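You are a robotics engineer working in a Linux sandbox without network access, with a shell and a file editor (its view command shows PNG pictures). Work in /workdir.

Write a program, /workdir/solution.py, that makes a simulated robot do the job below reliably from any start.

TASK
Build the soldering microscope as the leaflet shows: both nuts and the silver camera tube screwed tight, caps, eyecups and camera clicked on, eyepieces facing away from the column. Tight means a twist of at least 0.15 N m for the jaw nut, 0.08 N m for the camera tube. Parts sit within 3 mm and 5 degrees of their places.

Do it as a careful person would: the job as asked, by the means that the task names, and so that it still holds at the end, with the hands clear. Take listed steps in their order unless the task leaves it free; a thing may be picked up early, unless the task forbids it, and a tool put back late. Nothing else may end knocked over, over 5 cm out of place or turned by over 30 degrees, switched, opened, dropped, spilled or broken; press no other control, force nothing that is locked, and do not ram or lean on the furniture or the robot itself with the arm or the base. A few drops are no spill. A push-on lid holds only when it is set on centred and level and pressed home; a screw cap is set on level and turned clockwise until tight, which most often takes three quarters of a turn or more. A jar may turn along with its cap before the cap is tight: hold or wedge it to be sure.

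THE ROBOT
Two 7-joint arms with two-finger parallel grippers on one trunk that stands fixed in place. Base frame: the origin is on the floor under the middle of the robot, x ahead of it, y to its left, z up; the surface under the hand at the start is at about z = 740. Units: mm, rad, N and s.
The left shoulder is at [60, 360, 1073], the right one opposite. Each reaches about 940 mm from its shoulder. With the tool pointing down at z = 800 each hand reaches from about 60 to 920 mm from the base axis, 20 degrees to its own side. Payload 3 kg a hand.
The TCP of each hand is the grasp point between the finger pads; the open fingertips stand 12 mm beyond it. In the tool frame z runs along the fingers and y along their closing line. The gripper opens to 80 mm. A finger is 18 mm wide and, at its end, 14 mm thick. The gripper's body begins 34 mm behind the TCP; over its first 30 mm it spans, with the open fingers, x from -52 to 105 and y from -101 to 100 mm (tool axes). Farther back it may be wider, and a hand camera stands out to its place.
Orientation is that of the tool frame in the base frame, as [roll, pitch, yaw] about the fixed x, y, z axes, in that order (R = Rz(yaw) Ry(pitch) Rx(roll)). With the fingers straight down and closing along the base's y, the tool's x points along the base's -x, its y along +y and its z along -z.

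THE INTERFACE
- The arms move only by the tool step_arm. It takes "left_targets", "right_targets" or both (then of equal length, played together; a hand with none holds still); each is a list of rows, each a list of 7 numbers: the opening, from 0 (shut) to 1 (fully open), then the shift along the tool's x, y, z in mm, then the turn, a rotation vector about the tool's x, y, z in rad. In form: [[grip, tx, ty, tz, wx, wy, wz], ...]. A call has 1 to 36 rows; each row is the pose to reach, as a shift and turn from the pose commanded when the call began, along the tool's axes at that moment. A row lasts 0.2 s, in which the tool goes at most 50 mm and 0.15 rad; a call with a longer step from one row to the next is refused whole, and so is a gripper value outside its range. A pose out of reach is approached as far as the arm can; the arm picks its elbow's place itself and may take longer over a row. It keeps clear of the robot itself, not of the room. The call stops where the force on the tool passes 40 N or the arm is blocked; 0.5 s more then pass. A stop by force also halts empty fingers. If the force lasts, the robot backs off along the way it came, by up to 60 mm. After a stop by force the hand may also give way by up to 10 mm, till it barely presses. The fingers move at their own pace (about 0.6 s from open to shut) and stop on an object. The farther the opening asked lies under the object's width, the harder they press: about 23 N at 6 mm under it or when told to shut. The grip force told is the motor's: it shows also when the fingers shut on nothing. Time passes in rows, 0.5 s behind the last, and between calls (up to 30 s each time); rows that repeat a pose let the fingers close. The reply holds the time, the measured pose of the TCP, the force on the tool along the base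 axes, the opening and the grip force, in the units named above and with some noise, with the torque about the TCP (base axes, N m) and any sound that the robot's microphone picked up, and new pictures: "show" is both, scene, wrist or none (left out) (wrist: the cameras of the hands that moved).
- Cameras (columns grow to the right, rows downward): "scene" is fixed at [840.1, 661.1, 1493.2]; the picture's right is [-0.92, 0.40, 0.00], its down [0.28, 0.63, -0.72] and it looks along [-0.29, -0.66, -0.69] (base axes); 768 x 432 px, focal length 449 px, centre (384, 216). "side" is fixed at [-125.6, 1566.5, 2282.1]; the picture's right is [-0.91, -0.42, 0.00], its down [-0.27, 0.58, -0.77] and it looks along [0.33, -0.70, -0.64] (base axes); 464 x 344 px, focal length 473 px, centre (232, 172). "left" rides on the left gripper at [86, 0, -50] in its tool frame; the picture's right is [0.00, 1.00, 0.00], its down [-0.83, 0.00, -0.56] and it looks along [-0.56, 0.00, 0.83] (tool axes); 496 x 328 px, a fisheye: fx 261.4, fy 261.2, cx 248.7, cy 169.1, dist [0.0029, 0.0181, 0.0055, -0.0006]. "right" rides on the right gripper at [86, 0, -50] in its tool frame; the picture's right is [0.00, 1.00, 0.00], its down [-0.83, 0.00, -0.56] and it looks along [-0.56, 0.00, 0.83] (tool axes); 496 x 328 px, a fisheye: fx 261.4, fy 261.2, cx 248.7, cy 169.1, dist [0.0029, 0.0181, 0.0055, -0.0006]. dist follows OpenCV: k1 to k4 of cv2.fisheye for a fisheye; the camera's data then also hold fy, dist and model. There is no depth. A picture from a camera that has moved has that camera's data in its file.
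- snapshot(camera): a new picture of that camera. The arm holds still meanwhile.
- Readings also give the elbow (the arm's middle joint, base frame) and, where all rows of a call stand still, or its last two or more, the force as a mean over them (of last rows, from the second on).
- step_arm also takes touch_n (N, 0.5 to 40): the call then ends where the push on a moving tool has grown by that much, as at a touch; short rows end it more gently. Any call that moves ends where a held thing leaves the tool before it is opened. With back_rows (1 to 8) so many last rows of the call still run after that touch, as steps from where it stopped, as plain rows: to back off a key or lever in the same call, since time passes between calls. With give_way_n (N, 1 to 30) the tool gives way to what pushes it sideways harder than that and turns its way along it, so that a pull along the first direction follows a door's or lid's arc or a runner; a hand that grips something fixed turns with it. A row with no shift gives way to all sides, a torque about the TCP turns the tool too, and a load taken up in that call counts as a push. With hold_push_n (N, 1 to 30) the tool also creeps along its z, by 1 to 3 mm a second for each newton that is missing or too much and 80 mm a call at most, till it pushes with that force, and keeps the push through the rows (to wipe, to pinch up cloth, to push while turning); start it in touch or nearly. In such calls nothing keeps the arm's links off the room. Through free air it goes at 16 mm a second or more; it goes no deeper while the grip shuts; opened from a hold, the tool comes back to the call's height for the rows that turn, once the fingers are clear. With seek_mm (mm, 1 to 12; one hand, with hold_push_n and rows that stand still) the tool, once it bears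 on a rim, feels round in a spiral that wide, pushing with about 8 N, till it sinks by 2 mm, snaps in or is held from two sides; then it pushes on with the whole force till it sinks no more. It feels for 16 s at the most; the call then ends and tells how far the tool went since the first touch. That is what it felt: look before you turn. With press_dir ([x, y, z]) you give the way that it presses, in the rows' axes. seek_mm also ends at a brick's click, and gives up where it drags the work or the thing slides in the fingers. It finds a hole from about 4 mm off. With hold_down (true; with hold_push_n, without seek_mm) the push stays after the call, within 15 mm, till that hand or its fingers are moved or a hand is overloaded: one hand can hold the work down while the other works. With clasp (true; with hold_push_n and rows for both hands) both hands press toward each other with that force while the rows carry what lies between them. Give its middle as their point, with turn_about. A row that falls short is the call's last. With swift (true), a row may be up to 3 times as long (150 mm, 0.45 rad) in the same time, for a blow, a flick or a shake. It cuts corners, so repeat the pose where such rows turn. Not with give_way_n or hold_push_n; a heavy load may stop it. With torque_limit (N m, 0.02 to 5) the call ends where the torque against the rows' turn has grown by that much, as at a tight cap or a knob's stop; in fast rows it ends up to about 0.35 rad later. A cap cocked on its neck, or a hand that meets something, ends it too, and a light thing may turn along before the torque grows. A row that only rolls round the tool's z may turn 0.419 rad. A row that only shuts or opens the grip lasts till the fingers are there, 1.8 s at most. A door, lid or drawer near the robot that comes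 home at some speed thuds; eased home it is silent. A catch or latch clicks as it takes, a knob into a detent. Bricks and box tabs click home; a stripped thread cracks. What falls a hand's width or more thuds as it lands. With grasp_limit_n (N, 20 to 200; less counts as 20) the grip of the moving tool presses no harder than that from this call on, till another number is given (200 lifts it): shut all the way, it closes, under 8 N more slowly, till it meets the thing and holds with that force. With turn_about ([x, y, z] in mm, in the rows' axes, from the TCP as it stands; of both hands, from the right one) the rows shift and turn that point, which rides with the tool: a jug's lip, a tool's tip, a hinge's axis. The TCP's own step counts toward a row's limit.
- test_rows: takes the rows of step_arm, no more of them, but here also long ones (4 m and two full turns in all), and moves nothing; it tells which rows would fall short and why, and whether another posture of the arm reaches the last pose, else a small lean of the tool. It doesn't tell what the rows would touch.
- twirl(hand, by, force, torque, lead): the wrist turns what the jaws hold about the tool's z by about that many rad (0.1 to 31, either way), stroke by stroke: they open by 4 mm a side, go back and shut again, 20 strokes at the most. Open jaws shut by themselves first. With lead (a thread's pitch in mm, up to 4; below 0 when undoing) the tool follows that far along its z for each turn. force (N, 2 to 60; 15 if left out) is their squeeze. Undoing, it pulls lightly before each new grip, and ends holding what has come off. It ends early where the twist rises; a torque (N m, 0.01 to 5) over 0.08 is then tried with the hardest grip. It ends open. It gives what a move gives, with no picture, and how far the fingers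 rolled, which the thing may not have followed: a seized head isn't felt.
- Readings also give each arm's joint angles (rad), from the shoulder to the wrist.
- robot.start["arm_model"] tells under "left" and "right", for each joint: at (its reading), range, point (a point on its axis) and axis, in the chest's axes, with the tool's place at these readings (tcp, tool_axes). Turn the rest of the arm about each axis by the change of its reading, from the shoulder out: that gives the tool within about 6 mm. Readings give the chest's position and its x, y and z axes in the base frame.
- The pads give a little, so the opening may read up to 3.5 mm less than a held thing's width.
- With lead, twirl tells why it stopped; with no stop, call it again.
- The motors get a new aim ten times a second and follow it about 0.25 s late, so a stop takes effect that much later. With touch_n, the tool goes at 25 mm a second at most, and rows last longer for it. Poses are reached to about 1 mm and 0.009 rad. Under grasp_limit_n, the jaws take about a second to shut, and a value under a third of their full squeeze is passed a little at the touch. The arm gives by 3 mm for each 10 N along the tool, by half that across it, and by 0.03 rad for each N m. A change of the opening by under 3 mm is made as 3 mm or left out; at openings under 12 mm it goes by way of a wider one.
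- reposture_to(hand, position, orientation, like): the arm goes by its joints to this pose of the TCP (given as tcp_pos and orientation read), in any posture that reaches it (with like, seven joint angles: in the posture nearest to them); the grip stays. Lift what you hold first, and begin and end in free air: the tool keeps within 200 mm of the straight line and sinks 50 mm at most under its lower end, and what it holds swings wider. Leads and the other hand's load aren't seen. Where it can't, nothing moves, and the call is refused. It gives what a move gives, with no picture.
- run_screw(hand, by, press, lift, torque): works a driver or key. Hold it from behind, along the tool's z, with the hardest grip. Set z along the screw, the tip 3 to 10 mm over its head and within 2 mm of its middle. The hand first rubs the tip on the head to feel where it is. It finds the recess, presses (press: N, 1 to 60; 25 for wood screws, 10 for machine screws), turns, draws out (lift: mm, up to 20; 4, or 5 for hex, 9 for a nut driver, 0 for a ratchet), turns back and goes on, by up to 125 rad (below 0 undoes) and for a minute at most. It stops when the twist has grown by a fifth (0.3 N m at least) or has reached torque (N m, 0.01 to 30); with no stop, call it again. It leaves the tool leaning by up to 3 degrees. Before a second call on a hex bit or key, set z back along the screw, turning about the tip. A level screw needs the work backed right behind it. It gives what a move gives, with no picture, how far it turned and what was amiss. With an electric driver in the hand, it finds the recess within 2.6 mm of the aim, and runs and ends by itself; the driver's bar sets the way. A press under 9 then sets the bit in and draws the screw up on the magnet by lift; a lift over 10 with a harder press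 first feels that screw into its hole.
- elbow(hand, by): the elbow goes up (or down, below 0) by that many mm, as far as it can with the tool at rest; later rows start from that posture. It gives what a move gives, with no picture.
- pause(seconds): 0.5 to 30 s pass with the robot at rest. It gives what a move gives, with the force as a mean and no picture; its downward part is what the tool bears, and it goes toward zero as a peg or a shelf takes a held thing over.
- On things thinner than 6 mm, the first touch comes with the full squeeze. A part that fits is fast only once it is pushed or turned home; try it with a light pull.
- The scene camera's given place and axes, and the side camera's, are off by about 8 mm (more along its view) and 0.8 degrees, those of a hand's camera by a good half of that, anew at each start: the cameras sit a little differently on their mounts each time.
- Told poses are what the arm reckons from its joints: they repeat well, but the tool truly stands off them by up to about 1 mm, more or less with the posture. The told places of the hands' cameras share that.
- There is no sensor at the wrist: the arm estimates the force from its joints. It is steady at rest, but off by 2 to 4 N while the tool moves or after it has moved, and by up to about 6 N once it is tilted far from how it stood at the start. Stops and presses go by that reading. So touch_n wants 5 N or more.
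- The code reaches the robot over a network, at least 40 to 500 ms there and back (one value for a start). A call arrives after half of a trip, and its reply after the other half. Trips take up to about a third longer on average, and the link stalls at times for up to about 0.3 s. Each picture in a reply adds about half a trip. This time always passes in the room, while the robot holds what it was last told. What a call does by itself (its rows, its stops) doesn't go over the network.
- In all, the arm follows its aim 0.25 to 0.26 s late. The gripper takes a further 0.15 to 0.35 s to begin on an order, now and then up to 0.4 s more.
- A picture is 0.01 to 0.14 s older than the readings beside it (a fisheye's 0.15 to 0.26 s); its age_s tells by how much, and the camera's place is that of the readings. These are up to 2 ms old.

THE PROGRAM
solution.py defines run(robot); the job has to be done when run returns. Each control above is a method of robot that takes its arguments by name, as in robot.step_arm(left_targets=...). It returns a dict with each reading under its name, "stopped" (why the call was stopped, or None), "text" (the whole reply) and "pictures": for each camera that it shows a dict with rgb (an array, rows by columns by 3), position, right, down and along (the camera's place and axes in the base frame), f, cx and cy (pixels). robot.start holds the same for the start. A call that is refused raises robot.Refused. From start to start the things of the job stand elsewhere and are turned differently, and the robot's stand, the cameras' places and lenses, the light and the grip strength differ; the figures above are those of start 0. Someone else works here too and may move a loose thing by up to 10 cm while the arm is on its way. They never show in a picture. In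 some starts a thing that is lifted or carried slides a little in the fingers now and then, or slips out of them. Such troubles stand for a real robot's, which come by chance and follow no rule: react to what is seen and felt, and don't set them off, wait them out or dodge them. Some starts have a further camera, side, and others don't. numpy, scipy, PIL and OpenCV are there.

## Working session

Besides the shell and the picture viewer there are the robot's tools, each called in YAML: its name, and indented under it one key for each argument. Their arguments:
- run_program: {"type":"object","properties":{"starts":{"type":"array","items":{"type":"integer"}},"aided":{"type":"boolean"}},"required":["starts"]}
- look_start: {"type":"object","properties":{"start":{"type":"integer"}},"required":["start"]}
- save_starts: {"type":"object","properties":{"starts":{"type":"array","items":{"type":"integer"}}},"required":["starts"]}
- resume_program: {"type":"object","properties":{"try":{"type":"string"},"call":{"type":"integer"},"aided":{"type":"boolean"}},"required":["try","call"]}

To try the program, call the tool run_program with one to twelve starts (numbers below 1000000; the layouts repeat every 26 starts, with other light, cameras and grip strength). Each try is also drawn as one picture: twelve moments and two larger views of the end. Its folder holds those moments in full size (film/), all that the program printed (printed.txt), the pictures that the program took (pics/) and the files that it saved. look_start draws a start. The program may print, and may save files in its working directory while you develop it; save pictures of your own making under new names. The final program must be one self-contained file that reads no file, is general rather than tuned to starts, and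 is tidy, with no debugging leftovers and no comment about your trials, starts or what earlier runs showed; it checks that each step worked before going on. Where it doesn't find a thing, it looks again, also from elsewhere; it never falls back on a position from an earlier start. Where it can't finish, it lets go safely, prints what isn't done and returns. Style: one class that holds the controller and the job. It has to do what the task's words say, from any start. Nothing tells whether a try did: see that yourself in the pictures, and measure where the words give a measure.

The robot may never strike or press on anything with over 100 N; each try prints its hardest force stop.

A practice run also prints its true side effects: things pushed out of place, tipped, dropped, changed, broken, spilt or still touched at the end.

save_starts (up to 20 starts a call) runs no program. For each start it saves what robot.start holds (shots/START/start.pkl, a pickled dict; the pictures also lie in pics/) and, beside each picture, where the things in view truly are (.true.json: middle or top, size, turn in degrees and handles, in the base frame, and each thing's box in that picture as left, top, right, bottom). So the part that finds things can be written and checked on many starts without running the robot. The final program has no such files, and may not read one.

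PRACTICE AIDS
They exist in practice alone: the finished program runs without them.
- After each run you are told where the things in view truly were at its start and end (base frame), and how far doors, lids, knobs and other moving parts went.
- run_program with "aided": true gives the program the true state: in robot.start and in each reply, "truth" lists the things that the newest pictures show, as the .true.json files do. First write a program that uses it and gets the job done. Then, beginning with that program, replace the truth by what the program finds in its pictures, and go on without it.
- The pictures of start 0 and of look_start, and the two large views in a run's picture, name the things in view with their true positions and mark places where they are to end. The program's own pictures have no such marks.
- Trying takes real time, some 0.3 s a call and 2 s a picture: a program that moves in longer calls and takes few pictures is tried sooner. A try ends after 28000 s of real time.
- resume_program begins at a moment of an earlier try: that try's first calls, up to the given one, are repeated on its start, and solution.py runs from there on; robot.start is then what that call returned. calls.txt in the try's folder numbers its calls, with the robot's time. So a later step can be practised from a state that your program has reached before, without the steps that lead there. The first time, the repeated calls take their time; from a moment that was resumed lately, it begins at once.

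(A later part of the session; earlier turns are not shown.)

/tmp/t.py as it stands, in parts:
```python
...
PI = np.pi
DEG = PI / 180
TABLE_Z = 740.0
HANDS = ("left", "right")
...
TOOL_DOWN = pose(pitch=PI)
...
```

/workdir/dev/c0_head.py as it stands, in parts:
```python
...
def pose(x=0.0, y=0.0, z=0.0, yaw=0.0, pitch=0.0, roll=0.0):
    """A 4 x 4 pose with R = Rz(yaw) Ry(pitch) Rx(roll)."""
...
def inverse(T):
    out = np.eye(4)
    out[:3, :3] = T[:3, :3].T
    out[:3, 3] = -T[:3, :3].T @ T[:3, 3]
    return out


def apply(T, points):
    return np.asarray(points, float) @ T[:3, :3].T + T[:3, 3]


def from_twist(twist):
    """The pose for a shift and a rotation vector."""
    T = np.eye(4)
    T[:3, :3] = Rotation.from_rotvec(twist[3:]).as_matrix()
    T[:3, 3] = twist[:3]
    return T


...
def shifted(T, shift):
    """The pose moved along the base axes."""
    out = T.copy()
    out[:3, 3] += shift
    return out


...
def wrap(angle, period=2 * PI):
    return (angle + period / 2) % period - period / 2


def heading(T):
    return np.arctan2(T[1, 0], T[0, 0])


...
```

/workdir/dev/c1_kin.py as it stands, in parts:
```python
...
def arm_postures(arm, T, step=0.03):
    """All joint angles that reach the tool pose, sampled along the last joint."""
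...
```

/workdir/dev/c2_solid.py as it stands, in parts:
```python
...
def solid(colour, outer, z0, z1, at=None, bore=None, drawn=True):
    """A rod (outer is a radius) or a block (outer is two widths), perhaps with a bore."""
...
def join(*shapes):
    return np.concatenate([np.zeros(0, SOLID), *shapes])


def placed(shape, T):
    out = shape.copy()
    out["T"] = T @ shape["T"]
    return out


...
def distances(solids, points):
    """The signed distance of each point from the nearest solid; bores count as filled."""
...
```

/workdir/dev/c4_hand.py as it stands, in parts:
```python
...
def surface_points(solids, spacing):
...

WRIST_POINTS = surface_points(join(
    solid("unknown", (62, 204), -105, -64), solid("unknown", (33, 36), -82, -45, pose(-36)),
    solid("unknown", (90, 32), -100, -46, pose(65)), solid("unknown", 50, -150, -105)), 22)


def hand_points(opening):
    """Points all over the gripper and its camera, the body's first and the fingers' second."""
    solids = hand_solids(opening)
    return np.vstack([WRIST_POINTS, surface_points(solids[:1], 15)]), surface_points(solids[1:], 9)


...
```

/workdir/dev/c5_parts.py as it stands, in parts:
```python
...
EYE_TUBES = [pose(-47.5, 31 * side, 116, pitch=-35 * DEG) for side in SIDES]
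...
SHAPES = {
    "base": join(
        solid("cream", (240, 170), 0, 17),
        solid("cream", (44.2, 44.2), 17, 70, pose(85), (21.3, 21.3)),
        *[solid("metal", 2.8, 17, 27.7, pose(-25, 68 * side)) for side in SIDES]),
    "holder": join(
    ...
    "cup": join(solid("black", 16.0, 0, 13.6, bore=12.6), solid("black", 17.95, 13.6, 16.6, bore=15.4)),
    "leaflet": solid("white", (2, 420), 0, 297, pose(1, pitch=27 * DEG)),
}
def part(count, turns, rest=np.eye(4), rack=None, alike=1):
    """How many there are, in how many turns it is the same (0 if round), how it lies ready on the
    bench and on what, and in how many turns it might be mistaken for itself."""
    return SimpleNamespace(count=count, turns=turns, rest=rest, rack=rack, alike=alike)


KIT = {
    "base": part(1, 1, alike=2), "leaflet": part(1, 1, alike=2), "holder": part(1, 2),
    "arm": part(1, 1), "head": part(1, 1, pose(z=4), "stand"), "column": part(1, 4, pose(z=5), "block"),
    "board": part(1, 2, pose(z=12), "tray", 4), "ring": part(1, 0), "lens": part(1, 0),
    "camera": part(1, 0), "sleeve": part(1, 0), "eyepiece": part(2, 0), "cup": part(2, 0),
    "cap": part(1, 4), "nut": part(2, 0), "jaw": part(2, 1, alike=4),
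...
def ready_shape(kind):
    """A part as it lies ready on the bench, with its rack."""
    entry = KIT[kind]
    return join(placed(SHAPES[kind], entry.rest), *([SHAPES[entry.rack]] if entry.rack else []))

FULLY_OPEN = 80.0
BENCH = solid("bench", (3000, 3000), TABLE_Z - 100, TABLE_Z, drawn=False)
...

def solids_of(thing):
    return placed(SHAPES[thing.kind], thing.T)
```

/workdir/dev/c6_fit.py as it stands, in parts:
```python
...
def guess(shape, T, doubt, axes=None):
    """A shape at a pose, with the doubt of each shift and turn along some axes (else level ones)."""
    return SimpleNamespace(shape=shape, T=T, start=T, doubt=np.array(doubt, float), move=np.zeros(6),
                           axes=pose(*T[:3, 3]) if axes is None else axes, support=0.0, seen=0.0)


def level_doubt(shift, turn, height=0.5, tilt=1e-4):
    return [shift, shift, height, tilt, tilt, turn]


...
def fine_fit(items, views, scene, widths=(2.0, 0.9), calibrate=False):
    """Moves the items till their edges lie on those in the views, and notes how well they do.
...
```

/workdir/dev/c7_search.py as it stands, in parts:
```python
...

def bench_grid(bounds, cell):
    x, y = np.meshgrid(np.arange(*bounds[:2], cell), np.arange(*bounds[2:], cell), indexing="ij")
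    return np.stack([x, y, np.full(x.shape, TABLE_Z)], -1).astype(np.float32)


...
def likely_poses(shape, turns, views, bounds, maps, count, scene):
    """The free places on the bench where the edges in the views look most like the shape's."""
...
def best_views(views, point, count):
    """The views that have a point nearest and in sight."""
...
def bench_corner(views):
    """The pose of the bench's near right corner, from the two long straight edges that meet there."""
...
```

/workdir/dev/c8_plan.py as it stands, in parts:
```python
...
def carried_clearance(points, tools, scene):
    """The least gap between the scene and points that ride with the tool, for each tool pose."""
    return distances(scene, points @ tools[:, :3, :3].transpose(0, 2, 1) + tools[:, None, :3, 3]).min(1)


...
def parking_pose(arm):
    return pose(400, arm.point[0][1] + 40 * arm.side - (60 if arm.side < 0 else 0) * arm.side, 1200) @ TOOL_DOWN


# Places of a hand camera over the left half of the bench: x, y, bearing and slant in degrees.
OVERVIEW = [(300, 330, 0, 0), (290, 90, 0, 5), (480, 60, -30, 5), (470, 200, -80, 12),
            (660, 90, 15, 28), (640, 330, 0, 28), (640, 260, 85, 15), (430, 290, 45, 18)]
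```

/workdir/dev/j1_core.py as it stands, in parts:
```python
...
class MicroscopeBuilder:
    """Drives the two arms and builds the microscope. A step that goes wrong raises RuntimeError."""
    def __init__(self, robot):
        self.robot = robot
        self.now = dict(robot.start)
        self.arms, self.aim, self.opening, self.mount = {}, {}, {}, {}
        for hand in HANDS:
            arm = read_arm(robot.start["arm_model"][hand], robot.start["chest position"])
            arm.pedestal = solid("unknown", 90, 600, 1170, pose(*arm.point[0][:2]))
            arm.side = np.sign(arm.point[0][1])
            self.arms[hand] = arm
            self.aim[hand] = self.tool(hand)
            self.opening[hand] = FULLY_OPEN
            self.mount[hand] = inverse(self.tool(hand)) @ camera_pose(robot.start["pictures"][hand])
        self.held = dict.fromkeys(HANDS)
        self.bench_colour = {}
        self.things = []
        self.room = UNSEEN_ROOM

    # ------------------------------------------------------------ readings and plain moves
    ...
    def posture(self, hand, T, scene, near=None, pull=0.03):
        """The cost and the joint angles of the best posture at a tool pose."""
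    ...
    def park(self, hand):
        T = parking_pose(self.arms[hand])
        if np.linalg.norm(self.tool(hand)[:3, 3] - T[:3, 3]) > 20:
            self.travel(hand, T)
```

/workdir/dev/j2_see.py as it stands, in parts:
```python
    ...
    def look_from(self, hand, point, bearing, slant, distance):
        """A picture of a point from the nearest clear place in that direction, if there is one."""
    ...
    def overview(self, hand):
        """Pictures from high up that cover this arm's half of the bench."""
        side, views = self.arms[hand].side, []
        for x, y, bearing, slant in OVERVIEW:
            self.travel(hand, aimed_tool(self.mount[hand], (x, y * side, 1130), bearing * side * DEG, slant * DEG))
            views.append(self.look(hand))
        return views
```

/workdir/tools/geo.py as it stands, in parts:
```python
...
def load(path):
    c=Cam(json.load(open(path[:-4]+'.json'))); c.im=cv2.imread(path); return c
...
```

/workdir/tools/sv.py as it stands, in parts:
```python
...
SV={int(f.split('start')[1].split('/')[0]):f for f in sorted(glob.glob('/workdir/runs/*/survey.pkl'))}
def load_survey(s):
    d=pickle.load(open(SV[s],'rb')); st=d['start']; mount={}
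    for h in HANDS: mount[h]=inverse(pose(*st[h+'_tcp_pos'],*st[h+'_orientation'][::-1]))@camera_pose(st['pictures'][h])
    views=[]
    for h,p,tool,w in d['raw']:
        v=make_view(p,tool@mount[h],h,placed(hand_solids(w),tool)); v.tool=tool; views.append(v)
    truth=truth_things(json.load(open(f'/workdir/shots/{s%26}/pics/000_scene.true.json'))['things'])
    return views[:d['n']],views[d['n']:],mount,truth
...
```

```bash
cd /workdir; cat dev/aid.py dev/e5.py tools/sv.py tools/core.py; cat /tmp/s6.py
```

```text
# ---- practice only
import pickle,json,time,os
np.set_printoptions(precision=2,suppress=True,linewidth=170)
def truth_things(things):
    out=[]
    for t in things:
        x,y,z=t['centre']; a=t['yaw']*DEG; T=pose(x,y,740,a); n=t['name']
        m={'microscope base':[('base',pose(yaw=PI/2))],'board holder':[('holder',pose())],'phone circuit board':[('board',pose(z=12)),('tray',pose())],
           'holder jaw':[('jaw',pose(4.4,yaw=PI))],'square column':[('column',pose(z=5)),('block',pose())],'height sleeve':[('sleeve',pose())],
           'focus arm':[('arm',pose(yaw=PI/2)@pose(61.5))],'ring light':[('ring',pose())],'objective lens':[('lens',pose())],
           'microscope head':[('head',pose(yaw=PI/2)@pose(11.3,0,4)),('stand',pose(yaw=PI/2)@pose(11.3))],'eyepiece':[('eyepiece',pose())],'jaw nut':[('nut',pose())],'column cap':[('cap',pose())]}.get(n,[])
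        out+=[SimpleNamespace(kind=k,T=T@o) for k,o in m]
    return out
def run(robot):
    t0=time.time()
    b=MicroscopeBuilder(robot); raw=[]
    look0=b.look
    def look(hand,goal=None):
        v=look0(hand,goal); raw.append((hand,b.now['pictures'][hand],v.tool,b.now[hand+'_grip_width'])); return v
    b.look=look
    b.park('right')
    for h in HANDS:
        b.overview(h); b.park(h)
    n=len(raw)
    b.things=truth_things(robot.start['truth'] if isinstance(robot.start['truth'],list) else robot.start['truth']['things'])
    base=[t for t in b.things if t.kind=='base'][0]
    b.room=join(BENCH,solid('unknown',(3000,100),740,2000,pose(0,-590)),solid('unknown',(200,500),740,1000,pose(base.T[0,3]+280,base.T[1,3]-380)))
    for h in HANDS:
        s=b.arms[h].side
        for bearing,slant in ((-70,35),(0,10),(0,48),(80,35)):
            try: print(h,bearing,slant,len(b.look_from(h,apply(base.T,[10,0,25]),(bearing-20*s)*DEG,slant*DEG,200)),b.tool(h)[:3,3],b.now['clock'])
            except RuntimeError as e: print(e)
        b.park(h)
    pickle.dump(dict(raw=raw,n=n,start={k:v for k,v in robot.start.items()}),open('survey.pkl','wb'))
    print('real',time.time()-t0,'clock',b.now['clock'])
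exec(open('/workdir/tools/core.py').read()); exec(open('/workdir/dev/aid.py').read())
SV={int(f.split('start')[1].split('/')[0]):f for f in sorted(glob.glob('/workdir/runs/*/survey.pkl'))}
def load_survey(s):
    d=pickle.load(open(SV[s],'rb')); st=d['start']; mount={}
    for h in HANDS: mount[h]=inverse(pose(*st[h+'_tcp_pos'],*st[h+'_orientation'][::-1]))@camera_pose(st['pictures'][h])
    views=[]
    for h,p,tool,w in d['raw']:
        v=make_view(p,tool@mount[h],h,placed(hand_solids(w),tool)); v.tool=tool; views.append(v)
    truth=truth_things(json.load(open(f'/workdir/shots/{s%26}/pics/000_scene.true.json'))['things'])
    return views[:d['n']],views[d['n']:],mount,truth
def gam(im,g=None):
    g=g or np.percentile(im,97); return (255*np.clip(im[...,::-1]/g,0,1)**0.8).astype(np.uint8)
import glob,pickle,json,sys,time,os
for f in sorted(glob.glob('/workdir/dev/c[0-8]_*.py')): exec(compile(open(f).read(),f,'exec'))
np.set_printoptions(precision=2,suppress=True,linewidth=170)
def overlay(view,solids,others,centre,half,s,edges=None,gain=1.0,all_=False,label=''):
    u=project(view,np.array(centre,float))
    M=np.array([[s,0,s*(half-u[0])],[0,s,s*(half-u[1])]])
    o=cv2.warpAffine(view.image[...,::-1],M,(int(2*half*s),)*2,flags=cv2.INTER_CUBIC)
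    o=(255*np.clip(o*gain/np.percentile(view.image,97),0,1)**0.8).astype(np.uint8).copy()
    if solids is not None and len(solids):
        eye=view.T[:3,3]
        if all_:
            P,_,_=edge_points(solids,eye,1.5); k=cast(join(solids,others,view.blockers),eye,unit(P-eye))[0]>np.linalg.norm(P-eye,axis=1)-1; uv=project(view,P[k])
        else: uv=visible_edges(view,solids,others).pixels
        for p in uv: cv2.circle(o,tuple(np.round(((p-u+half)*s)*16).astype(int).tolist()),10,(0,255,0),-1,cv2.LINE_AA,4)
    o=cv2.rotate(o,cv2.ROTATE_180)
    cv2.putText(o,label,(2,14),cv2.FONT_HERSHEY_SIMPLEX,0.5,(0,255,255),1)
    return o
def grid(ims,cols,out):
    ims=list(ims)
    while len(ims)%cols: ims.append(ims[0]*0)
    cv2.imwrite(out,np.vstack([np.hstack(ims[i:i+cols]) for i in range(0,len(ims),cols)]))
exec(open('/workdir/tools/sv.py').read())
def detect(V,bounds,scene,kinds,maps,log):
    found=[]; cands=[]
    for kind in kinds:
        e=KIT[kind]; shape=ready_shape(kind); turns=1 if kind=='tube' else e.turns; t0=time.time()
        P=likely_poses(shape,turns,V,bounds,maps,3+3*e.count,scene); t1=time.time()
        for n,T in enumerate(P):
            vs=best_views(V,T[:3,3]+[0,0,10],6); its=[]
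            for k in range(e.alike//max(turns,1) or 1):
                it=guess(shape,T@pose(yaw=k*2*PI/e.alike),level_doubt(15 if kind=='leaflet' else 4,0.1 if turns else 1e-4)); coarse_fit(it,vs,scene); fine_fit([it],vs,scene); its.append(it)
            its.sort(key=lambda i:-i.support); it=its[0]; it.kind=kind; it.n=n; it.alt=its[1].support if len(its)>1 else 0; cands.append(it)
        log.append((kind,round(t1-t0,1),round(time.time()-t1,1)))
    cands.sort(key=lambda i:-i.support)
    for it in cands:
        it.ok=False
        if sum(f.kind==it.kind for f in found)>=KIT[it.kind].count: continue
        if found and distances(join(*[placed(f.shape,f.T) for f in found]),placed(it.shape,it.T)['T'][:,:3,3]).min()<3: continue
        it.ok=True; found.append(it)
    return found,cands
for s in map(int,sys.argv[1:]):
    V,C,m,tr=load_survey(s); t0=time.time()
    corner=bench_corner(V); b=(corner[0,3],corner[0,3]+650,corner[1,3],corner[1,3]+1250)
    base=[t for t in tr if t.kind=='base'][0]
    it2=guess(SHAPES['base'],base.T,level_doubt(6,0.04,0.7)); me=fine_fit([it2],V+C,BENCH,(5,3,1.5,0.9),True)
    for v in V+C: v.T=v.T@from_twist(me[v.hand])
    scene=join(BENCH,placed(SHAPES['base'],it2.T)); maps={}; log=[]; F=[]; A=[]
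    for kinds in (['leaflet','holder','arm','head','column','board'],['ring','lens','camera','sleeve','eyepiece','cup','cap','nut'],['jaw','tube']):
        f,c=detect(V,b,scene,kinds,maps,log); F+=f; A+=c; scene=join(scene,*[placed(i.shape,i.T) for i in f])
    out=[]
    for kind in KIT:
        for it in F:
            if it.kind!=kind: continue
            T=it.T@KIT[kind].rest; ts=[t for t in tr if t.kind==kind]; err=''
            if ts:
                t=min(ts,key=lambda t:np.linalg.norm(t.T[:3,3]-T[:3,3])); d=np.linalg.norm(t.T[:2,3]-T[:2,3]); a=wrap(heading(T)-heading(t.T),2*PI/KIT[kind].turns)/DEG if KIT[kind].turns else 0
                if d>2 or abs(a)>3: err=f'!!{d:.0f},{a:.0f}'
            rej=max([c.support for c in A if c.kind==kind and not c.ok]+[0])
            out.append(f'{kind}#{it.n} {it.support:.2f}/{rej:.2f}'+(f'/{it.alt:.2f}' if it.alt else '')+err)
    print(s,len(F),round(time.time()-t0),' '.join(out))
    pickle.dump((F,it2,me),open(f'/tmp/det{s}.pkl','wb'))
print(log)
```

View /workdir/start0/pics/000_scene.png

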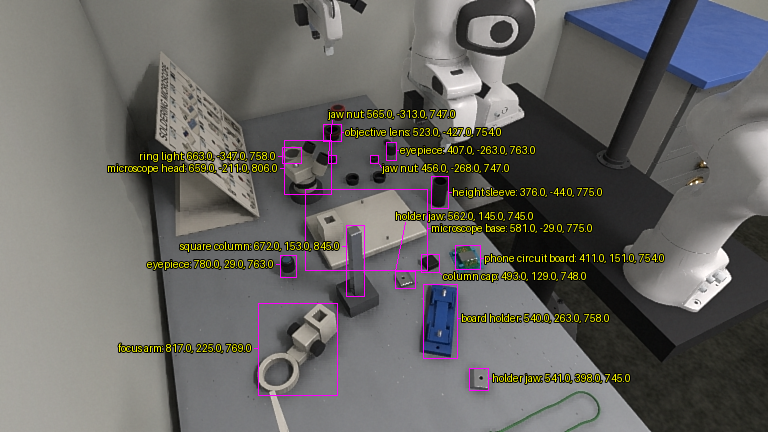

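```bash
cd /workdir; python - <<'EOF'
import re
p='dev/c4_hand.py'; s=open(p).read()
s=s.replace('''WRIST_POINTS = surface_points(join(
    solid("unknown", (62, 204), -105, -64), solid("unknown", (33, 36), -82, -45, pose(-36)),
    solid("unknown", (90, 32), -100, -46, pose(65)), solid("unknown", 50, -150, -105)), 22)
''','''WRIST_POINTS = np.vstack([
    surface_points(join(solid("unknown", (62, 204), -105, -64), solid("unknown", 50, -150, -105),
                        solid("unknown", (45, 12), -100, -72, pose(50))), 22),
    surface_points(join(solid("unknown", (33, 36), -82, -45, pose(-36)),
                        solid("unknown", (40, 30), -86, -47, pose(89))), 12)])
''').replace("surface_points(solids[:1], 15)","surface_points(solids[:1], 12)")
open(p,'w').write(s)

p='dev/c8_plan.py'; s=open(p).read()
s=s.replace("return pose(400, arm.point[0][1] + 40 * arm.side - (60 if arm.side < 0 else 0) * arm.side, 1200) @ TOOL_DOWN","return pose(400, 30 + 370 * arm.side, 1200) @ TOOL_DOWN")
s=s.replace("(300, 330, 0, 0), (290, 90, 0, 5)","(330, 330, 0, 15), (330, 90, 0, 15)")
s+='''
# Bearings and slants in degrees from which the left camera sees the base to be calibrated.
CALIBRATION = [(-90, 35), (-20, 10), (-20, 48), (60, 35)]
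'''
open(p,'w').write(s)

p='dev/c5_parts.py'; s=open(p).read()
s=s[:s.index('FULLY_OPEN = 80.0')].replace("pitch=27 * DEG","pitch=29 * DEG")
s+='''
def solids_of(thing):
    return placed(SHAPES[thing.kind], thing.T)


def symmetries(kind):
    count = KIT[kind].turns or 24
    return [pose(yaw=2 * PI * k / count) for k in range(count)]


def grips(width, z, floor, x=0.0, yaw=0.0, tilts=(0, 15, -15, 30, -30, 45, 60), cost=0.0):
    """Ways to hold a part of that width at (x, z), the fingertips staying above a floor.

    The tool leans about its closing line by each tilt; above 0 that raises the camera.
    """
    found = []
    for tilt in np.array(tilts) * DEG:
        height = max(z, floor + 12 * np.cos(tilt) + 9.3 * abs(np.sin(tilt)))
        T = pose(x, 0, height, yaw) @ TOOL_DOWN @ pose(pitch=tilt)
        found.append(SimpleNamespace(T=T, width=width, tilt=tilt, cost=cost + 1.5 * tilt ** 2))
    return found


def both_ways(*place, yaw=0.0, **options):
    return grips(*place, yaw=yaw, **options) + grips(*place, yaw=yaw + PI, **options)


GRIPS = {
    "holder": (grips(51.7, 0, 1.5, yaw=0, tilts=(0,), cost=9)[:0]
               + both_ways(51.7, 0, 1.5, 22) + both_ways(41.9, 0, 13, 31, cost=0.3)
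               + both_ways(51.7, 0, 1.5, 46, cost=0.6)),
    "board": grips(33.9, 0, -4.2),
    "jaw": both_ways(33.9, 0, 2.8),
    "nut": grips(23.6, 0, 1.8),
    "column": grips(20, 183, 0),
    "sleeve": grips(36.2, 58, 0, tilts=(0, 30, 45, 70, 80, 90)),
    "arm": both_ways(40.2, 53, 0) + both_ways(31.8, 0, 1.5, -66, cost=0.5),
    "cap": grips(27.6, 0, 1.8),
    "ring": grips(59.1, 0, 27.3),
    "lens": grips(51.7, 0, 19.8),
    "head": both_ways(50, 85, 0, 8),
    "tube": grips(26.8, 26, 0, tilts=(0,)) + grips(26.8, 20, 0, tilts=(45, 60, 75, 90, -45, -60, -75, -90)),
    "camera": grips(43.7, 27, 0),
    "eyepiece": grips(29.1, 34, 0),
    "cup": grips(35.9, 0, 3.0),
}


def step(name, support, seat, lead, torque=0.0, click=False):
    """A part goes to a seat on its support, sliding in over the last lead mm along its own z."""
    return SimpleNamespace(name=name, kind=name.split()[-1], support=support, seat=seat, lead=lead,
                           torque=torque, click=click)


STEPS = [
    step("holder", "base", pose(-25, 0, 17, PI / 2), 10.7),
    step("board", "holder", pose(z=17.8), 4),
    step("first jaw", "holder", pose(-47, 0, 19.8), 15.7),
    step("second jaw", "holder", pose(47, 0, 19.8, PI), 15.7),
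    step("first nut", "holder", pose(-47, 0, 29.8), 5.7, torque=0.15),
    step("second nut", "holder", pose(47, 0, 29.8), 5.7, torque=0.15),
    step("column", "base", pose(85, 0, 20), 50),
    step("sleeve", "column", pose(z=50), 149.5),
    step("arm", "column", pose(z=120), 79.5),
    step("cap", "column", pose(z=189.5), 10, click=True),
    step("ring", "arm", pose(-110, 0, -10.3), 26.2),
    step("lens", "ring", pose(z=18.8), 18.2),
    step("head", "lens", pose(z=7), 22),
    step("tube", "head", pose(19.1, 0, 95.8), 2.1, torque=0.08),
    step("camera", "tube", pose(z=32), 9, click=True),
    step("first eyepiece", "head", EYE_TUBES[0] @ pose(z=-19.2), 19.2),
    step("second eyepiece", "head", EYE_TUBES[1] @ pose(z=-19.2), 19.2),
    step("first cup", "first eyepiece", pose(z=40), 6.8, click=True),
    step("second cup", "second eyepiece", pose(z=40), 6.8, click=True),
]


# ---------------------------------------------------------------- the room

FULLY_OPEN = 80.0
UP = np.array([0.0, 0.0, 1.0])
BENCH = solid("bench", (3000, 3000), TABLE_Z - 100, TABLE_Z, drawn=False)


def keep_out(x0, x1, y0, y1, height):
    return solid("unknown", (x1 - x0, y1 - y0), 0, height, pose((x0 + x1) / 2, (y0 + y1) / 2), drawn=False)


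UNSEEN_ROOM = join(BENCH, placed(join(keep_out(200, 1700, -1500, 1500, 245),
                                      keep_out(-1500, 1500, -640, -525, 1300)), pose(z=TABLE_Z)))

# The walls and the other work on the bench, from the bench's near right corner.
SURROUNDINGS = join(keep_out(-1000, 2000, -110, -5, 1300), keep_out(705, 800, -100, 2000, 1300),
                    keep_out(330, 700, 1085, 2000, 400), keep_out(0, 330, 1095, 2000, 30))
'''
s=s.replace('''(grips(51.7, 0, 1.5, yaw=0, tilts=(0,), cost=9)[:0]
               + both_ways''','''(both_ways''')
open(p,'w').write(s)
EOF
cat > /tmp/p0.py <<'EOF'
exec(open('/workdir/tools/sv.py').read())
for s in SV:
    V,C,m,tr=load_survey(s); c=bench_corner(V); F,b,me=pickle.load(open(f'/tmp/det{s}.pkl','rb'))
    P=np.array([apply(inverse(c),f.T[:3,3]) for f in F if f.kind!='leaflet'])
    print(s,c[:2,3],heading(c),P[:,:2].min(0),P[:,:2].max(0),apply(inverse(c),b.T[:3,3]),b.T[:2,3],round(heading(b.T)/DEG), me['left'][:3],me['right'][:3])
EOF
export OMP_NUM_THREADS=1 OPENBLAS_NUM_THREADS=1; python /tmp/p0.py
```

```text
0 [ 332.5 -637.5] 0.0 [ 42.3  114.19] [ 447.22 1037.02] [248.23 608.08  -0.43] [580.73 -29.42] 3 [-0.87  1.58 -7.79] [ 0.57 -1.9  -6.78]
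1 [ 330.  -592.5] 0.0 [ 27.11 154.72] [419.43 964.84] [298.45 608.24  -0.78] [628.45  15.74] -5 [-0.79  2.03  1.5 ] [-1.58 -7.02 -3.45]
15 [ 377.5 -540. ] 0.0 [ 19.02 162.6 ] [469.77 934.18] [247.9  609.39   0.02] [625.4   69.39] -3 [  7.65  -0.71 -15.74] [-0.05 -0.75 -1.34]
19 [ 275. -595.] 0.0 [ 48.11 191.39] [ 462.06 1046.4 ] [259.91 620.68  -0.26] [534.91  25.68] 0 [-0.91  0.76  2.53] [ 7.7  1.7 -3.4]
2 [ 330. -590.] 0.0 [ 46.4  123.13] [398.69 962.44] [235.81 600.47  -0.49] [565.81  10.47] 3 [-4.72 -1.06 -1.51] [ 0.59 -1.85 -1.83]
22 [ 377.5 -545. ] 0.0 [ 30.8  178.66] [ 442.06 1015.17] [239.82 615.85   0.19] [617.32  70.85] -1 [  3.65  -1.28 -19.1 ] [ 3.01  1.55 12.37]
24 [ 434.81 -548.73] 0.008726646259971648 [ 53.65 213.37] [407.49 957.12] [286.94 592.76   0.89] [716.57  46.52] 177 [1.72 3.84 6.31] [ 0.14 -2.4   0.1 ]
3 [ 377.5 -640. ] 0.0 [ 39.49 129.47] [ 387.49 1028.32] [263.88 573.44   0.36] [641.38 -66.56] 3 [1.59 2.83 1.84] [ 3.03 -1.67  4.04]
4 [ 474.9  -586.67] -0.008726646259971648 [ 29.3 147.6] [415.84 998.75] [246.44 599.29  -0.16] [726.56  10.45] 1 [-2.73 -3.69 -4.67] [-0.69  1.27  3.64]
5 [ 330.  -627.5] 0.0 [ 23.85 165.69] [463.3  961.12] [219.46 592.2   -0.75] [549.46 -35.3 ] 1 [ 1.25 -1.34  0.28] [ -0.73   3.41 -11.95]
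6 [ 433.18 -648.74] 0.008726646259971648 [ 34.4  193.71] [423.26 935.62] [220.6  589.63   0.62] [648.63 -57.21] 2 [-3.6   3.74  2.55] [ 3.36 -0.06 -1.57]
7 [ 430.  -542.5] 0.0 [ 34.5  209.51] [ 365.8 1034.6] [233.71 604.06  -0.04] [663.71  61.56] -3 [-0.02  1.81 -2.03] [ 3.71 -0.83 -2.36]
8 [ 372.8  -540.77] -0.008726646259971648 [ 31.02 206.53] [ 428.15 1047.44] [228.9  597.5   -0.07] [606.91  54.7 ] -6 [ 3.54 -1.29  3.33] [5.79 1.45 6.45]
9 [ 430. -540.] 0.0 [ 42.87 175.19] [436.54 887.21] [218.78 604.41   0.29] [648.78  64.41] 0 [-2.81 -3.02  9.52] [-2.12  0.81  5.06]
```

```bash
cd /workdir; python - <<'EOF'
p='dev/j2_see.py'; s=open(p).read()
s+='''
    def calibrate(self, base, views):
        """Corrects each camera's mount, and the views, by how the base plate looks in them."""
        item = guess(SHAPES["base"], base.T, level_doubt(6, 0.04, 0.7))
        errors = fine_fit([item], views, self.scene(base), (5, 3, 1.5, 0.9), calibrate=True)
        base.T = item.T
        for hand in HANDS:
            self.mount[hand] = self.mount[hand] @ from_twist(errors[hand])
        for view in views:
            view.T = view.tool @ self.mount[view.hand]

    def missing(self, kind):
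        return KIT[kind].count - sum(thing.kind == kind for thing in self.things)

    def add(self, kind, T):
        thing = SimpleNamespace(kind=kind, T=T, built=False, rack=None)
        self.things.append(thing)
        return thing

    def find_base(self, views):
        """The base is found before the cameras are calibrated, so each trial fit calibrates them."""
        trials = []
        for T in likely_poses(SHAPES["base"], 1, views, self.bounds, {}, 3, self.room):
            for yaw in (0, PI):
                trials.append(guess(SHAPES["base"], T @ pose(yaw=yaw), level_doubt(6, 0.04, 0.7)))
                fine_fit(trials[-1:], best_views(views, T[:3, 3], 8), BENCH, (4, 2, 1), calibrate=True)
        best = max(trials, key=lambda item: item.support, default=None)
        if best and best.support > FAINT:
            return self.add("base", best.T)

    def find(self, kinds, views, bounds=None):
        """Adds the missing things of these kinds that the views show lying ready on the bench."""
        scene, maps, trials = self.scene(), {}, []
        for kind in filter(self.missing, kinds):
            entry, shape = KIT[kind], ready_shape(kind)
            turns = entry.turns or int(entry.alike > 1)
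            doubt = [4, 15, 0.5, 1e-4, 0.02, 0.02] if kind == "leaflet" else level_doubt(4, 0.1 if turns else 1e-4)
            for T in likely_poses(shape, turns, views, bounds or self.bounds, maps, 3 + 3 * entry.count, scene):
                near = best_views(views, T[:3, 3] + 10 * UP, 6)
                for k in range(max(1, entry.alike // max(turns, 1))):
                    turned = T @ pose(yaw=2 * PI * k / entry.alike)
                    trials.append((kind, fit(shape, turned, doubt, near, scene, turned)))
        taken = join()
        for kind, item in sorted(trials, key=lambda trial: -trial[1].support):
            solids = placed(item.shape, item.T)
            if self.missing(kind) and item.support > FAINT and distances(taken, solids["T"][:, :3, 3]).min() > 3:
                taken = join(taken, solids)
                thing = self.add(kind, item.T @ KIT[kind].rest)
                if KIT[kind].rack:
                    thing.rack = self.add(KIT[kind].rack, item.T)

    def survey(self):
        """Finds the bench, the base and all parts, and calibrates the hand cameras on the way."""
        views = []
        self.park("right")
        for hand in HANDS:
            views += self.overview(hand)
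            self.park(hand)
        corner = bench_corner(views)
        x, y = corner[:2, 3]
        self.bounds = (x + 12, x + 650, y + 15, y + 1180)
        room = join(BENCH, placed(SURROUNDINGS, corner))
        self.room = room
        base = self.find_base(views)
        if base is None:
            raise RuntimeError("the base was not found")
        self.built["base"] = base
        self.calibrate(base, views)
        self.find(("head", "column", "arm", "holder"), views)
        self.find(("leaflet",), views)
        self.room = join(room, placed(keep_out(0, 700, 0, 1200, 45 + 160 * self.missing("column")), corner))
        for hand in HANDS:
            for bearing, slant in CALIBRATION:
                views += self.look_from(hand, apply(base.T, [10, 0, 25]),
                                        bearing * self.arms[hand].side * DEG, slant * DEG, 200)
            self.park(hand)
        self.room = room
        self.calibrate(base, views)
        for kinds in SEARCH_ORDER:
            self.find(kinds, views)
'''
open(p,'w').write(s)
p='dev/c7_search.py'; s=open(p).read()
s=s.replace('''def bench_grid(''','''FAINT = 0.27    # The least share of a shape's edges that has to show for it to count as seen.
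SEARCH_ORDER = (("holder", "arm", "head", "column", "board"),
                ("ring", "lens", "camera", "sleeve", "eyepiece", "cup", "cap", "nut"), ("jaw", "tube"))


def bench_grid(''',1)
open(p,'w').write(s)
p='dev/j1_core.py'; s=open(p).read()
s=s.replace('''        self.bench_colour = {}
        self.things = []
        self.room = UNSEEN_ROOM
''','''        self.things, self.built = [], {}
        self.room, self.bounds = UNSEEN_ROOM, None
''')
open(p,'w').write(s)
EOF
cat > dev/j3_plan.py <<'EOF'

    # ------------------------------------------------------------ choosing a grasp

    def stances(self, hand, grip, poses, way, scene):
        """The cheapest of the part's poses for a hand with that grip, which comes and goes by a way."""
        body, fingers = hand_points(min(grip.width + 2 * JAW_PLAY, FULLY_OPEN))
        scene_now = join(scene, self.arms[hand].pedestal)
        best = SimpleNamespace(cost=np.inf)
        for T in poses:
            tool = T @ grip.T
            path = np.array([shifted(tool, way * share) for share in (0, 0.07, 0.2, 0.45, 0.7, 1)])
            if not len(arm_postures(self.arms[hand], tool, 0.1)):
                continue
            body_gap = carried_clearance(body, path, scene_now).min()
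            finger_gap = carried_clearance(fingers, path[:4], scene_now).min()
            cost = max(22 - body_gap, 0) ** 2 / 150 + max(5 - finger_gap, 0) ** 2 / 15
            if body_gap < 2.5 or finger_gap < 0.5 or cost > best.cost:
                continue
            low_cost, low = self.posture(hand, tool, scene, pull=0.02)
            if cost + low_cost < best.cost:
                high_cost, high = self.posture(hand, path[-1], scene, low, 1.0)
                cost += max(low_cost, (low_cost + high_cost) / 2)
                if cost < best.cost:
                    best = SimpleNamespace(cost=cost, T=T, high=path[-1], q=high, gaps=(body_gap, finger_gap))
        return best

    def plan(self, things, goals, way, hands=HANDS):
        """The cheapest choice of a thing, a hand and a grip to take it to one of the goal poses."""
        best = SimpleNamespace(cost=MOST_AWKWARD, thing=None)
        for thing in things:
            scene = self.scene(thing)
            starts = [thing.T @ turn for turn in symmetries(thing.kind)]
            for grip in sorted(GRIPS[thing.kind], key=lambda grip: grip.cost):
                for hand in hands if grip.cost + 0.4 < best.cost else ():
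                    take = self.stances(hand, grip, starts, HOVER * UP, scene)
                    if grip.cost + take.cost < best.cost:
                        put = self.stances(hand, grip, goals, way, scene)
                        cost = grip.cost + take.cost + put.cost
                        if cost < best.cost:
                            best = SimpleNamespace(cost=cost, thing=thing, hand=hand, grip=grip, take=take, put=put)
        return best if best.thing else None
EOF
cat >> dev/c8_plan.py <<'EOF'

HOVER = 70.0    # How far over a grasp or a seat's mouth the hand looks first.
JAW_PLAY = 5.0    # The gap between each open finger and the part.
MOST_AWKWARD = 9.0    # The highest cost of a grasp that is still used.
EOF
cat > tools/mock.py <<'EOF'
exec(open('/workdir/tools/sv.py').read())
exec(compile(''.join(open(f).read() for f in sorted(glob.glob('/workdir/dev/j[0-9]_*.py'))),'jobs','exec'))
def mock(s):
    d=pickle.load(open(SV[s],'rb')); b=MicroscopeBuilder(SimpleNamespace(start=d['start'],Refused=KeyError))
    V,C,m,tr=load_survey(s); 
    f=f'/tmp/mock{s}.pkl'
    if os.path.exists(f):
        b.things,b.built,b.room,b.bounds,b.mount=pickle.load(open(f,'rb'))
    else:
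        b.park=lambda h:None; b.overview=lambda h:[v for v in V if v.hand==h]
        b.look_from=lambda h,*a:[C.pop(0)] if C and C[0].hand==h else []
        t0=time.time(); b.survey(); print('survey',s,round(time.time()-t0),[k for k in KIT if b.missing(k)])
        for t in b.things:
            ts=[u for u in tr if u.kind==t.kind]
            if ts:
                u=min(ts,key=lambda u:np.linalg.norm(u.T[:3,3]-t.T[:3,3])); e=np.linalg.norm(u.T[:2,3]-t.T[:2,3]); n=KIT[t.kind].turns if t.kind in KIT else 0
                a=wrap(heading(t.T)-heading(u.T),2*PI/n)/DEG if n else 0
                if e>2.5 or abs(a)>3: print('   off',t.kind,round(e,1),round(a))
        pickle.dump((b.things,b.built,b.room,b.bounds,b.mount),open(f,'wb'))
    for h in HANDS: b.now[h+'_joint angles']=b.posture(h,parking_pose(b.arms[h]),BENCH)[1]
    return b
EOF
cat > /tmp/p1.py <<'EOF'
exec(open('/workdir/tools/mock.py').read())
for s in map(int,sys.argv[1:]):
    b=mock(s); t0=time.time(); out=[]
    for st in STEPS:
        goal=b.built[st.support].T@st.seat
        if st.kind=='head': goal=goal@pose(yaw=heading(b.built['base'].T)-heading(goal))
        goals=[goal@S for S in symmetries(st.kind)]
        things=[t for t in b.things if t.kind==st.kind and not t.built]
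        p=b.plan(things,goals,goal[:3,2]*(st.lead+50))
        if p is None: out.append(f'{st.kind}:NONE'); t=things[0]; t.T=goal
        else:
            t=p.thing; t.T=p.put.T
            if p.cost>2.5 or p.grip.tilt: out.append(f'{st.kind}:{p.hand[0]}{p.grip.tilt/DEG:.0f},{p.take.cost:.1f}+{p.put.cost:.1f}')
        t.built=True; b.built[st.name]=t
    print(s,round(time.time()-t0),' '.join(out),flush=True)
EOF
export OMP_NUM_THREADS=1 OPENBLAS_NUM_THREADS=1; (python /tmp/p1.py 0 1 2 3 4 5 6 > /tmp/a.txt 2>&1 &  python /tmp/p1.py 7 8 9 15 19 22 24 > /tmp/b.txt 2>&1; wait); cat /tmp/a.txt /tmp/b.txt
```

```text
survey 0 38 []
   off ring 3.0 0
   off sleeve 3.9 0
   off eyepiece 4.9 0
   off lens 4.1 0
   off cap 3.1 -2
   off nut 2.9 0
   off nut 4.3 0
   off jaw 6.0 0
0 21 holder:l30,0.2+0.4 jaw:r-15,0.5+1.7 nut:r-15,0.8+0.1 nut:r15,0.7+0.1 sleeve:l70,0.5+2.0 ring:r15,0.1+1.1 lens:r15,0.0+0.5 tube:l90,1.5+2.2 eyepiece:l30,0.8+0.1
survey 1 37 ['cup']
   off ring 3.8 0
   off cap 4.4 -1
   off eyepiece 4.6 0
   off eyepiece 4.6 0
   off lens 4.9 0
   off nut 6.2 0
Traceback (most recent call last):
  File "/tmp/p1.py", line 10, in <module>
    if p is None: out.append(f'{st.kind}:NONE'); t=things[0]; t.T=goal
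                                                   ~~~~~~^^^
IndexError: list index out of range
survey 7 36 []
7 22 holder:l30,0.2+0.3 board:l0,0.1+2.4 jaw:NONE nut:l30,1.5+0.2 sleeve:r70,1.7+1.9 tube:l90,1.9+2.2
survey 8 35 ['tube']
   off sleeve 5.0 0
   off nut 4.6 0
   off eyepiece 4.9 0
Traceback (most recent call last):
  File "/tmp/p1.py", line 10, in <module>
    if p is None: out.append(f'{st.kind}:NONE'); t=things[0]; t.T=goal
                                                   ~~~~~~^^^
IndexError: list index out of range
```

```bash
cd /workdir; rm /tmp/mock*.pkl; python - <<'EOF'
p='tools/mock.py'; s=open(p).read()
s=s.replace("        b.look_from=lambda h,*a:[C.pop(0)] if C and C[0].hand==h else []\n","""        def lf(h,*a):
            if not(C and C[0].hand==h): return []
            v=C.pop(0); v.T=v.tool@b.mount[h]; return [v]
        b.look_from=lf
""")
open(p,'w').write(s)
EOF
sed -i 's/        p=b.plan(things/        if not things: out.append(st.kind+":MISSING"); b.built[st.name]=b.add(st.kind,goal); b.built[st.name].built=True; continue\n        p=b.plan(things/' /tmp/p1.py
export OMP_NUM_THREADS=1 OPENBLAS_NUM_THREADS=1; (python /tmp/p1.py 0 1 2 3 4 5 6 > /tmp/a.txt 2>&1 &  python /tmp/p1.py 7 8 9 15 19 22 24 > /tmp/b.txt 2>&1; wait); cat /tmp/a.txt /tmp/b.txt
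```

```text
survey 0 35 []
0 24 holder:l30,0.2+0.4 jaw:r-15,0.8+1.7 nut:r15,0.7+0.2 nut:r-15,1.0+0.1 sleeve:l70,0.5+2.0 ring:r15,0.1+1.1 lens:r15,0.0+0.5 tube:l90,1.4+2.2 eyepiece:l30,0.8+0.1 cup:r15,0.4+0.0
survey 1 36 []
1 26 holder:l15,0.1+1.4 board:r0,0.1+2.4 jaw:l-15,0.6+1.7 jaw:r15,0.6+2.1 nut:l-15,1.0+0.7 nut:l-15,1.1+0.1 sleeve:l70,0.4+1.7 tube:r90,1.0+2.3 eyepiece:l15,0.2+0.1
survey 2 35 []
2 26 holder:l30,0.1+0.3 jaw:r15,0.5+0.9 jaw:l15,1.4+0.9 nut:r15,1.0+0.1 sleeve:r70,1.3+2.0 cap:NONE ring:r30,0.1+1.1 tube:r90,0.9+2.2 eyepiece:r15,0.2+0.1 cup:l-15,0.5+0.1
survey 3 35 []
3 22 holder:r15,0.2+0.8 board:NONE nut:r-15,0.6+0.3 column:l15,0.1+0.2 sleeve:l70,0.7+1.9 arm:l-15,0.1+1.7 ring:r15,0.2+1.8 lens:r15,0.0+0.9 head:r30,0.2+0.2 tube:NONE camera:r30,0.1+0.3
survey 4 34 ['tube']
4 16 holder:l15,0.1+0.8 board:l0,0.1+2.4 jaw:NONE nut:r-15,2.0+0.1 column:l-30,0.1+0.1 sleeve:l70,3.6+2.0 arm:l-30,0.2+1.5 cap:l-15,0.9+0.5 lens:r-15,0.1+0.5 head:r-15,0.1+0.1 tube:MISSING eyepiece:l-15,0.4+0.1
survey 5 33 []
5 26 holder:l15,0.1+0.7 board:r30,0.2+3.2 jaw:l15,0.9+1.7 jaw:l15,0.8+0.9 nut:r-15,1.0+0.2 sleeve:l70,0.6+1.9 cap:NONE ring:r15,0.1+1.1 tube:NONE eyepiece:l30,0.3+0.1
survey 6 35 []
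6 14 holder:l30,0.1+0.4 jaw:r15,0.4+1.0 jaw:NONE nut:NONE column:l-15,0.2+0.1 sleeve:l70,0.6+1.8 arm:NONE cap:r-15,0.7+0.1 tube:NONE eyepiece:l-30,4.1+0.1 cup:r-15,0.4+0.1
survey 7 35 []
7 22 holder:l30,0.2+0.3 board:l0,0.1+2.4 jaw:l15,0.5+0.9 nut:l30,1.5+0.2 sleeve:r70,1.7+1.9 tube:l90,2.0+2.2 cup:r15,0.4+0.1
survey 8 37 []
8 22 holder:l-15,0.1+1.1 jaw:l15,0.4+1.7 jaw:l-15,0.4+1.8 sleeve:l70,3.0+1.8 ring:r-15,0.1+1.1 tube:NONE camera:l15,0.2+0.0 eyepiece:l30,0.2+0.1
survey 9 36 []
9 16 holder:l30,1.0+0.3 jaw:l15,0.4+0.9 jaw:l15,0.4+0.9 nut:r-15,2.2+0.1 nut:l30,4.4+0.1 column:l30,0.2+0.1 sleeve:l70,3.1+1.8 lens:r-15,0.1+0.5 head:NONE tube:NONE camera:r15,0.1+0.2
survey 15 37 ['tube']
15 17 holder:l15,0.2+0.7 board:l15,0.7+2.8 jaw:l15,0.5+1.0 jaw:r30,0.7+1.0 sleeve:l70,0.7+1.8 arm:l45,3.4+0.6 tube:MISSING
survey 19 36 []
19 26 holder:l0,1.6+1.8 sleeve:l70,2.2+2.0 cap:l30,1.0+0.1 lens:l-15,0.1+0.5 tube:NONE cup:r15,0.5+0.1
survey 22 32 []
   off jaw 0.1 -179
22 22 holder:l30,0.1+0.3 board:r0,0.1+2.4 jaw:l15,0.5+0.9 column:l15,0.2+0.1 sleeve:l70,0.7+1.8 ring:r45,0.1+1.8 lens:r-15,0.1+1.2 head:l-30,0.4+0.1 tube:NONE eyepiece:r-15,1.8+0.1 cup:l30,2.0+0.0
survey 24 34 []
   off jaw 0.2 180
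24 26 holder:l15,0.1+1.8 board:l0,0.1+2.6 nut:l15,0.8+0.4 nut:l-15,2.5+0.8 sleeve:NONE cap:NONE tube:NONE eyepiece:r-15,0.1+0.4 eyepiece:NONE cup:r30,0.4+0.2 cup:r-15,0.4+0.1
```

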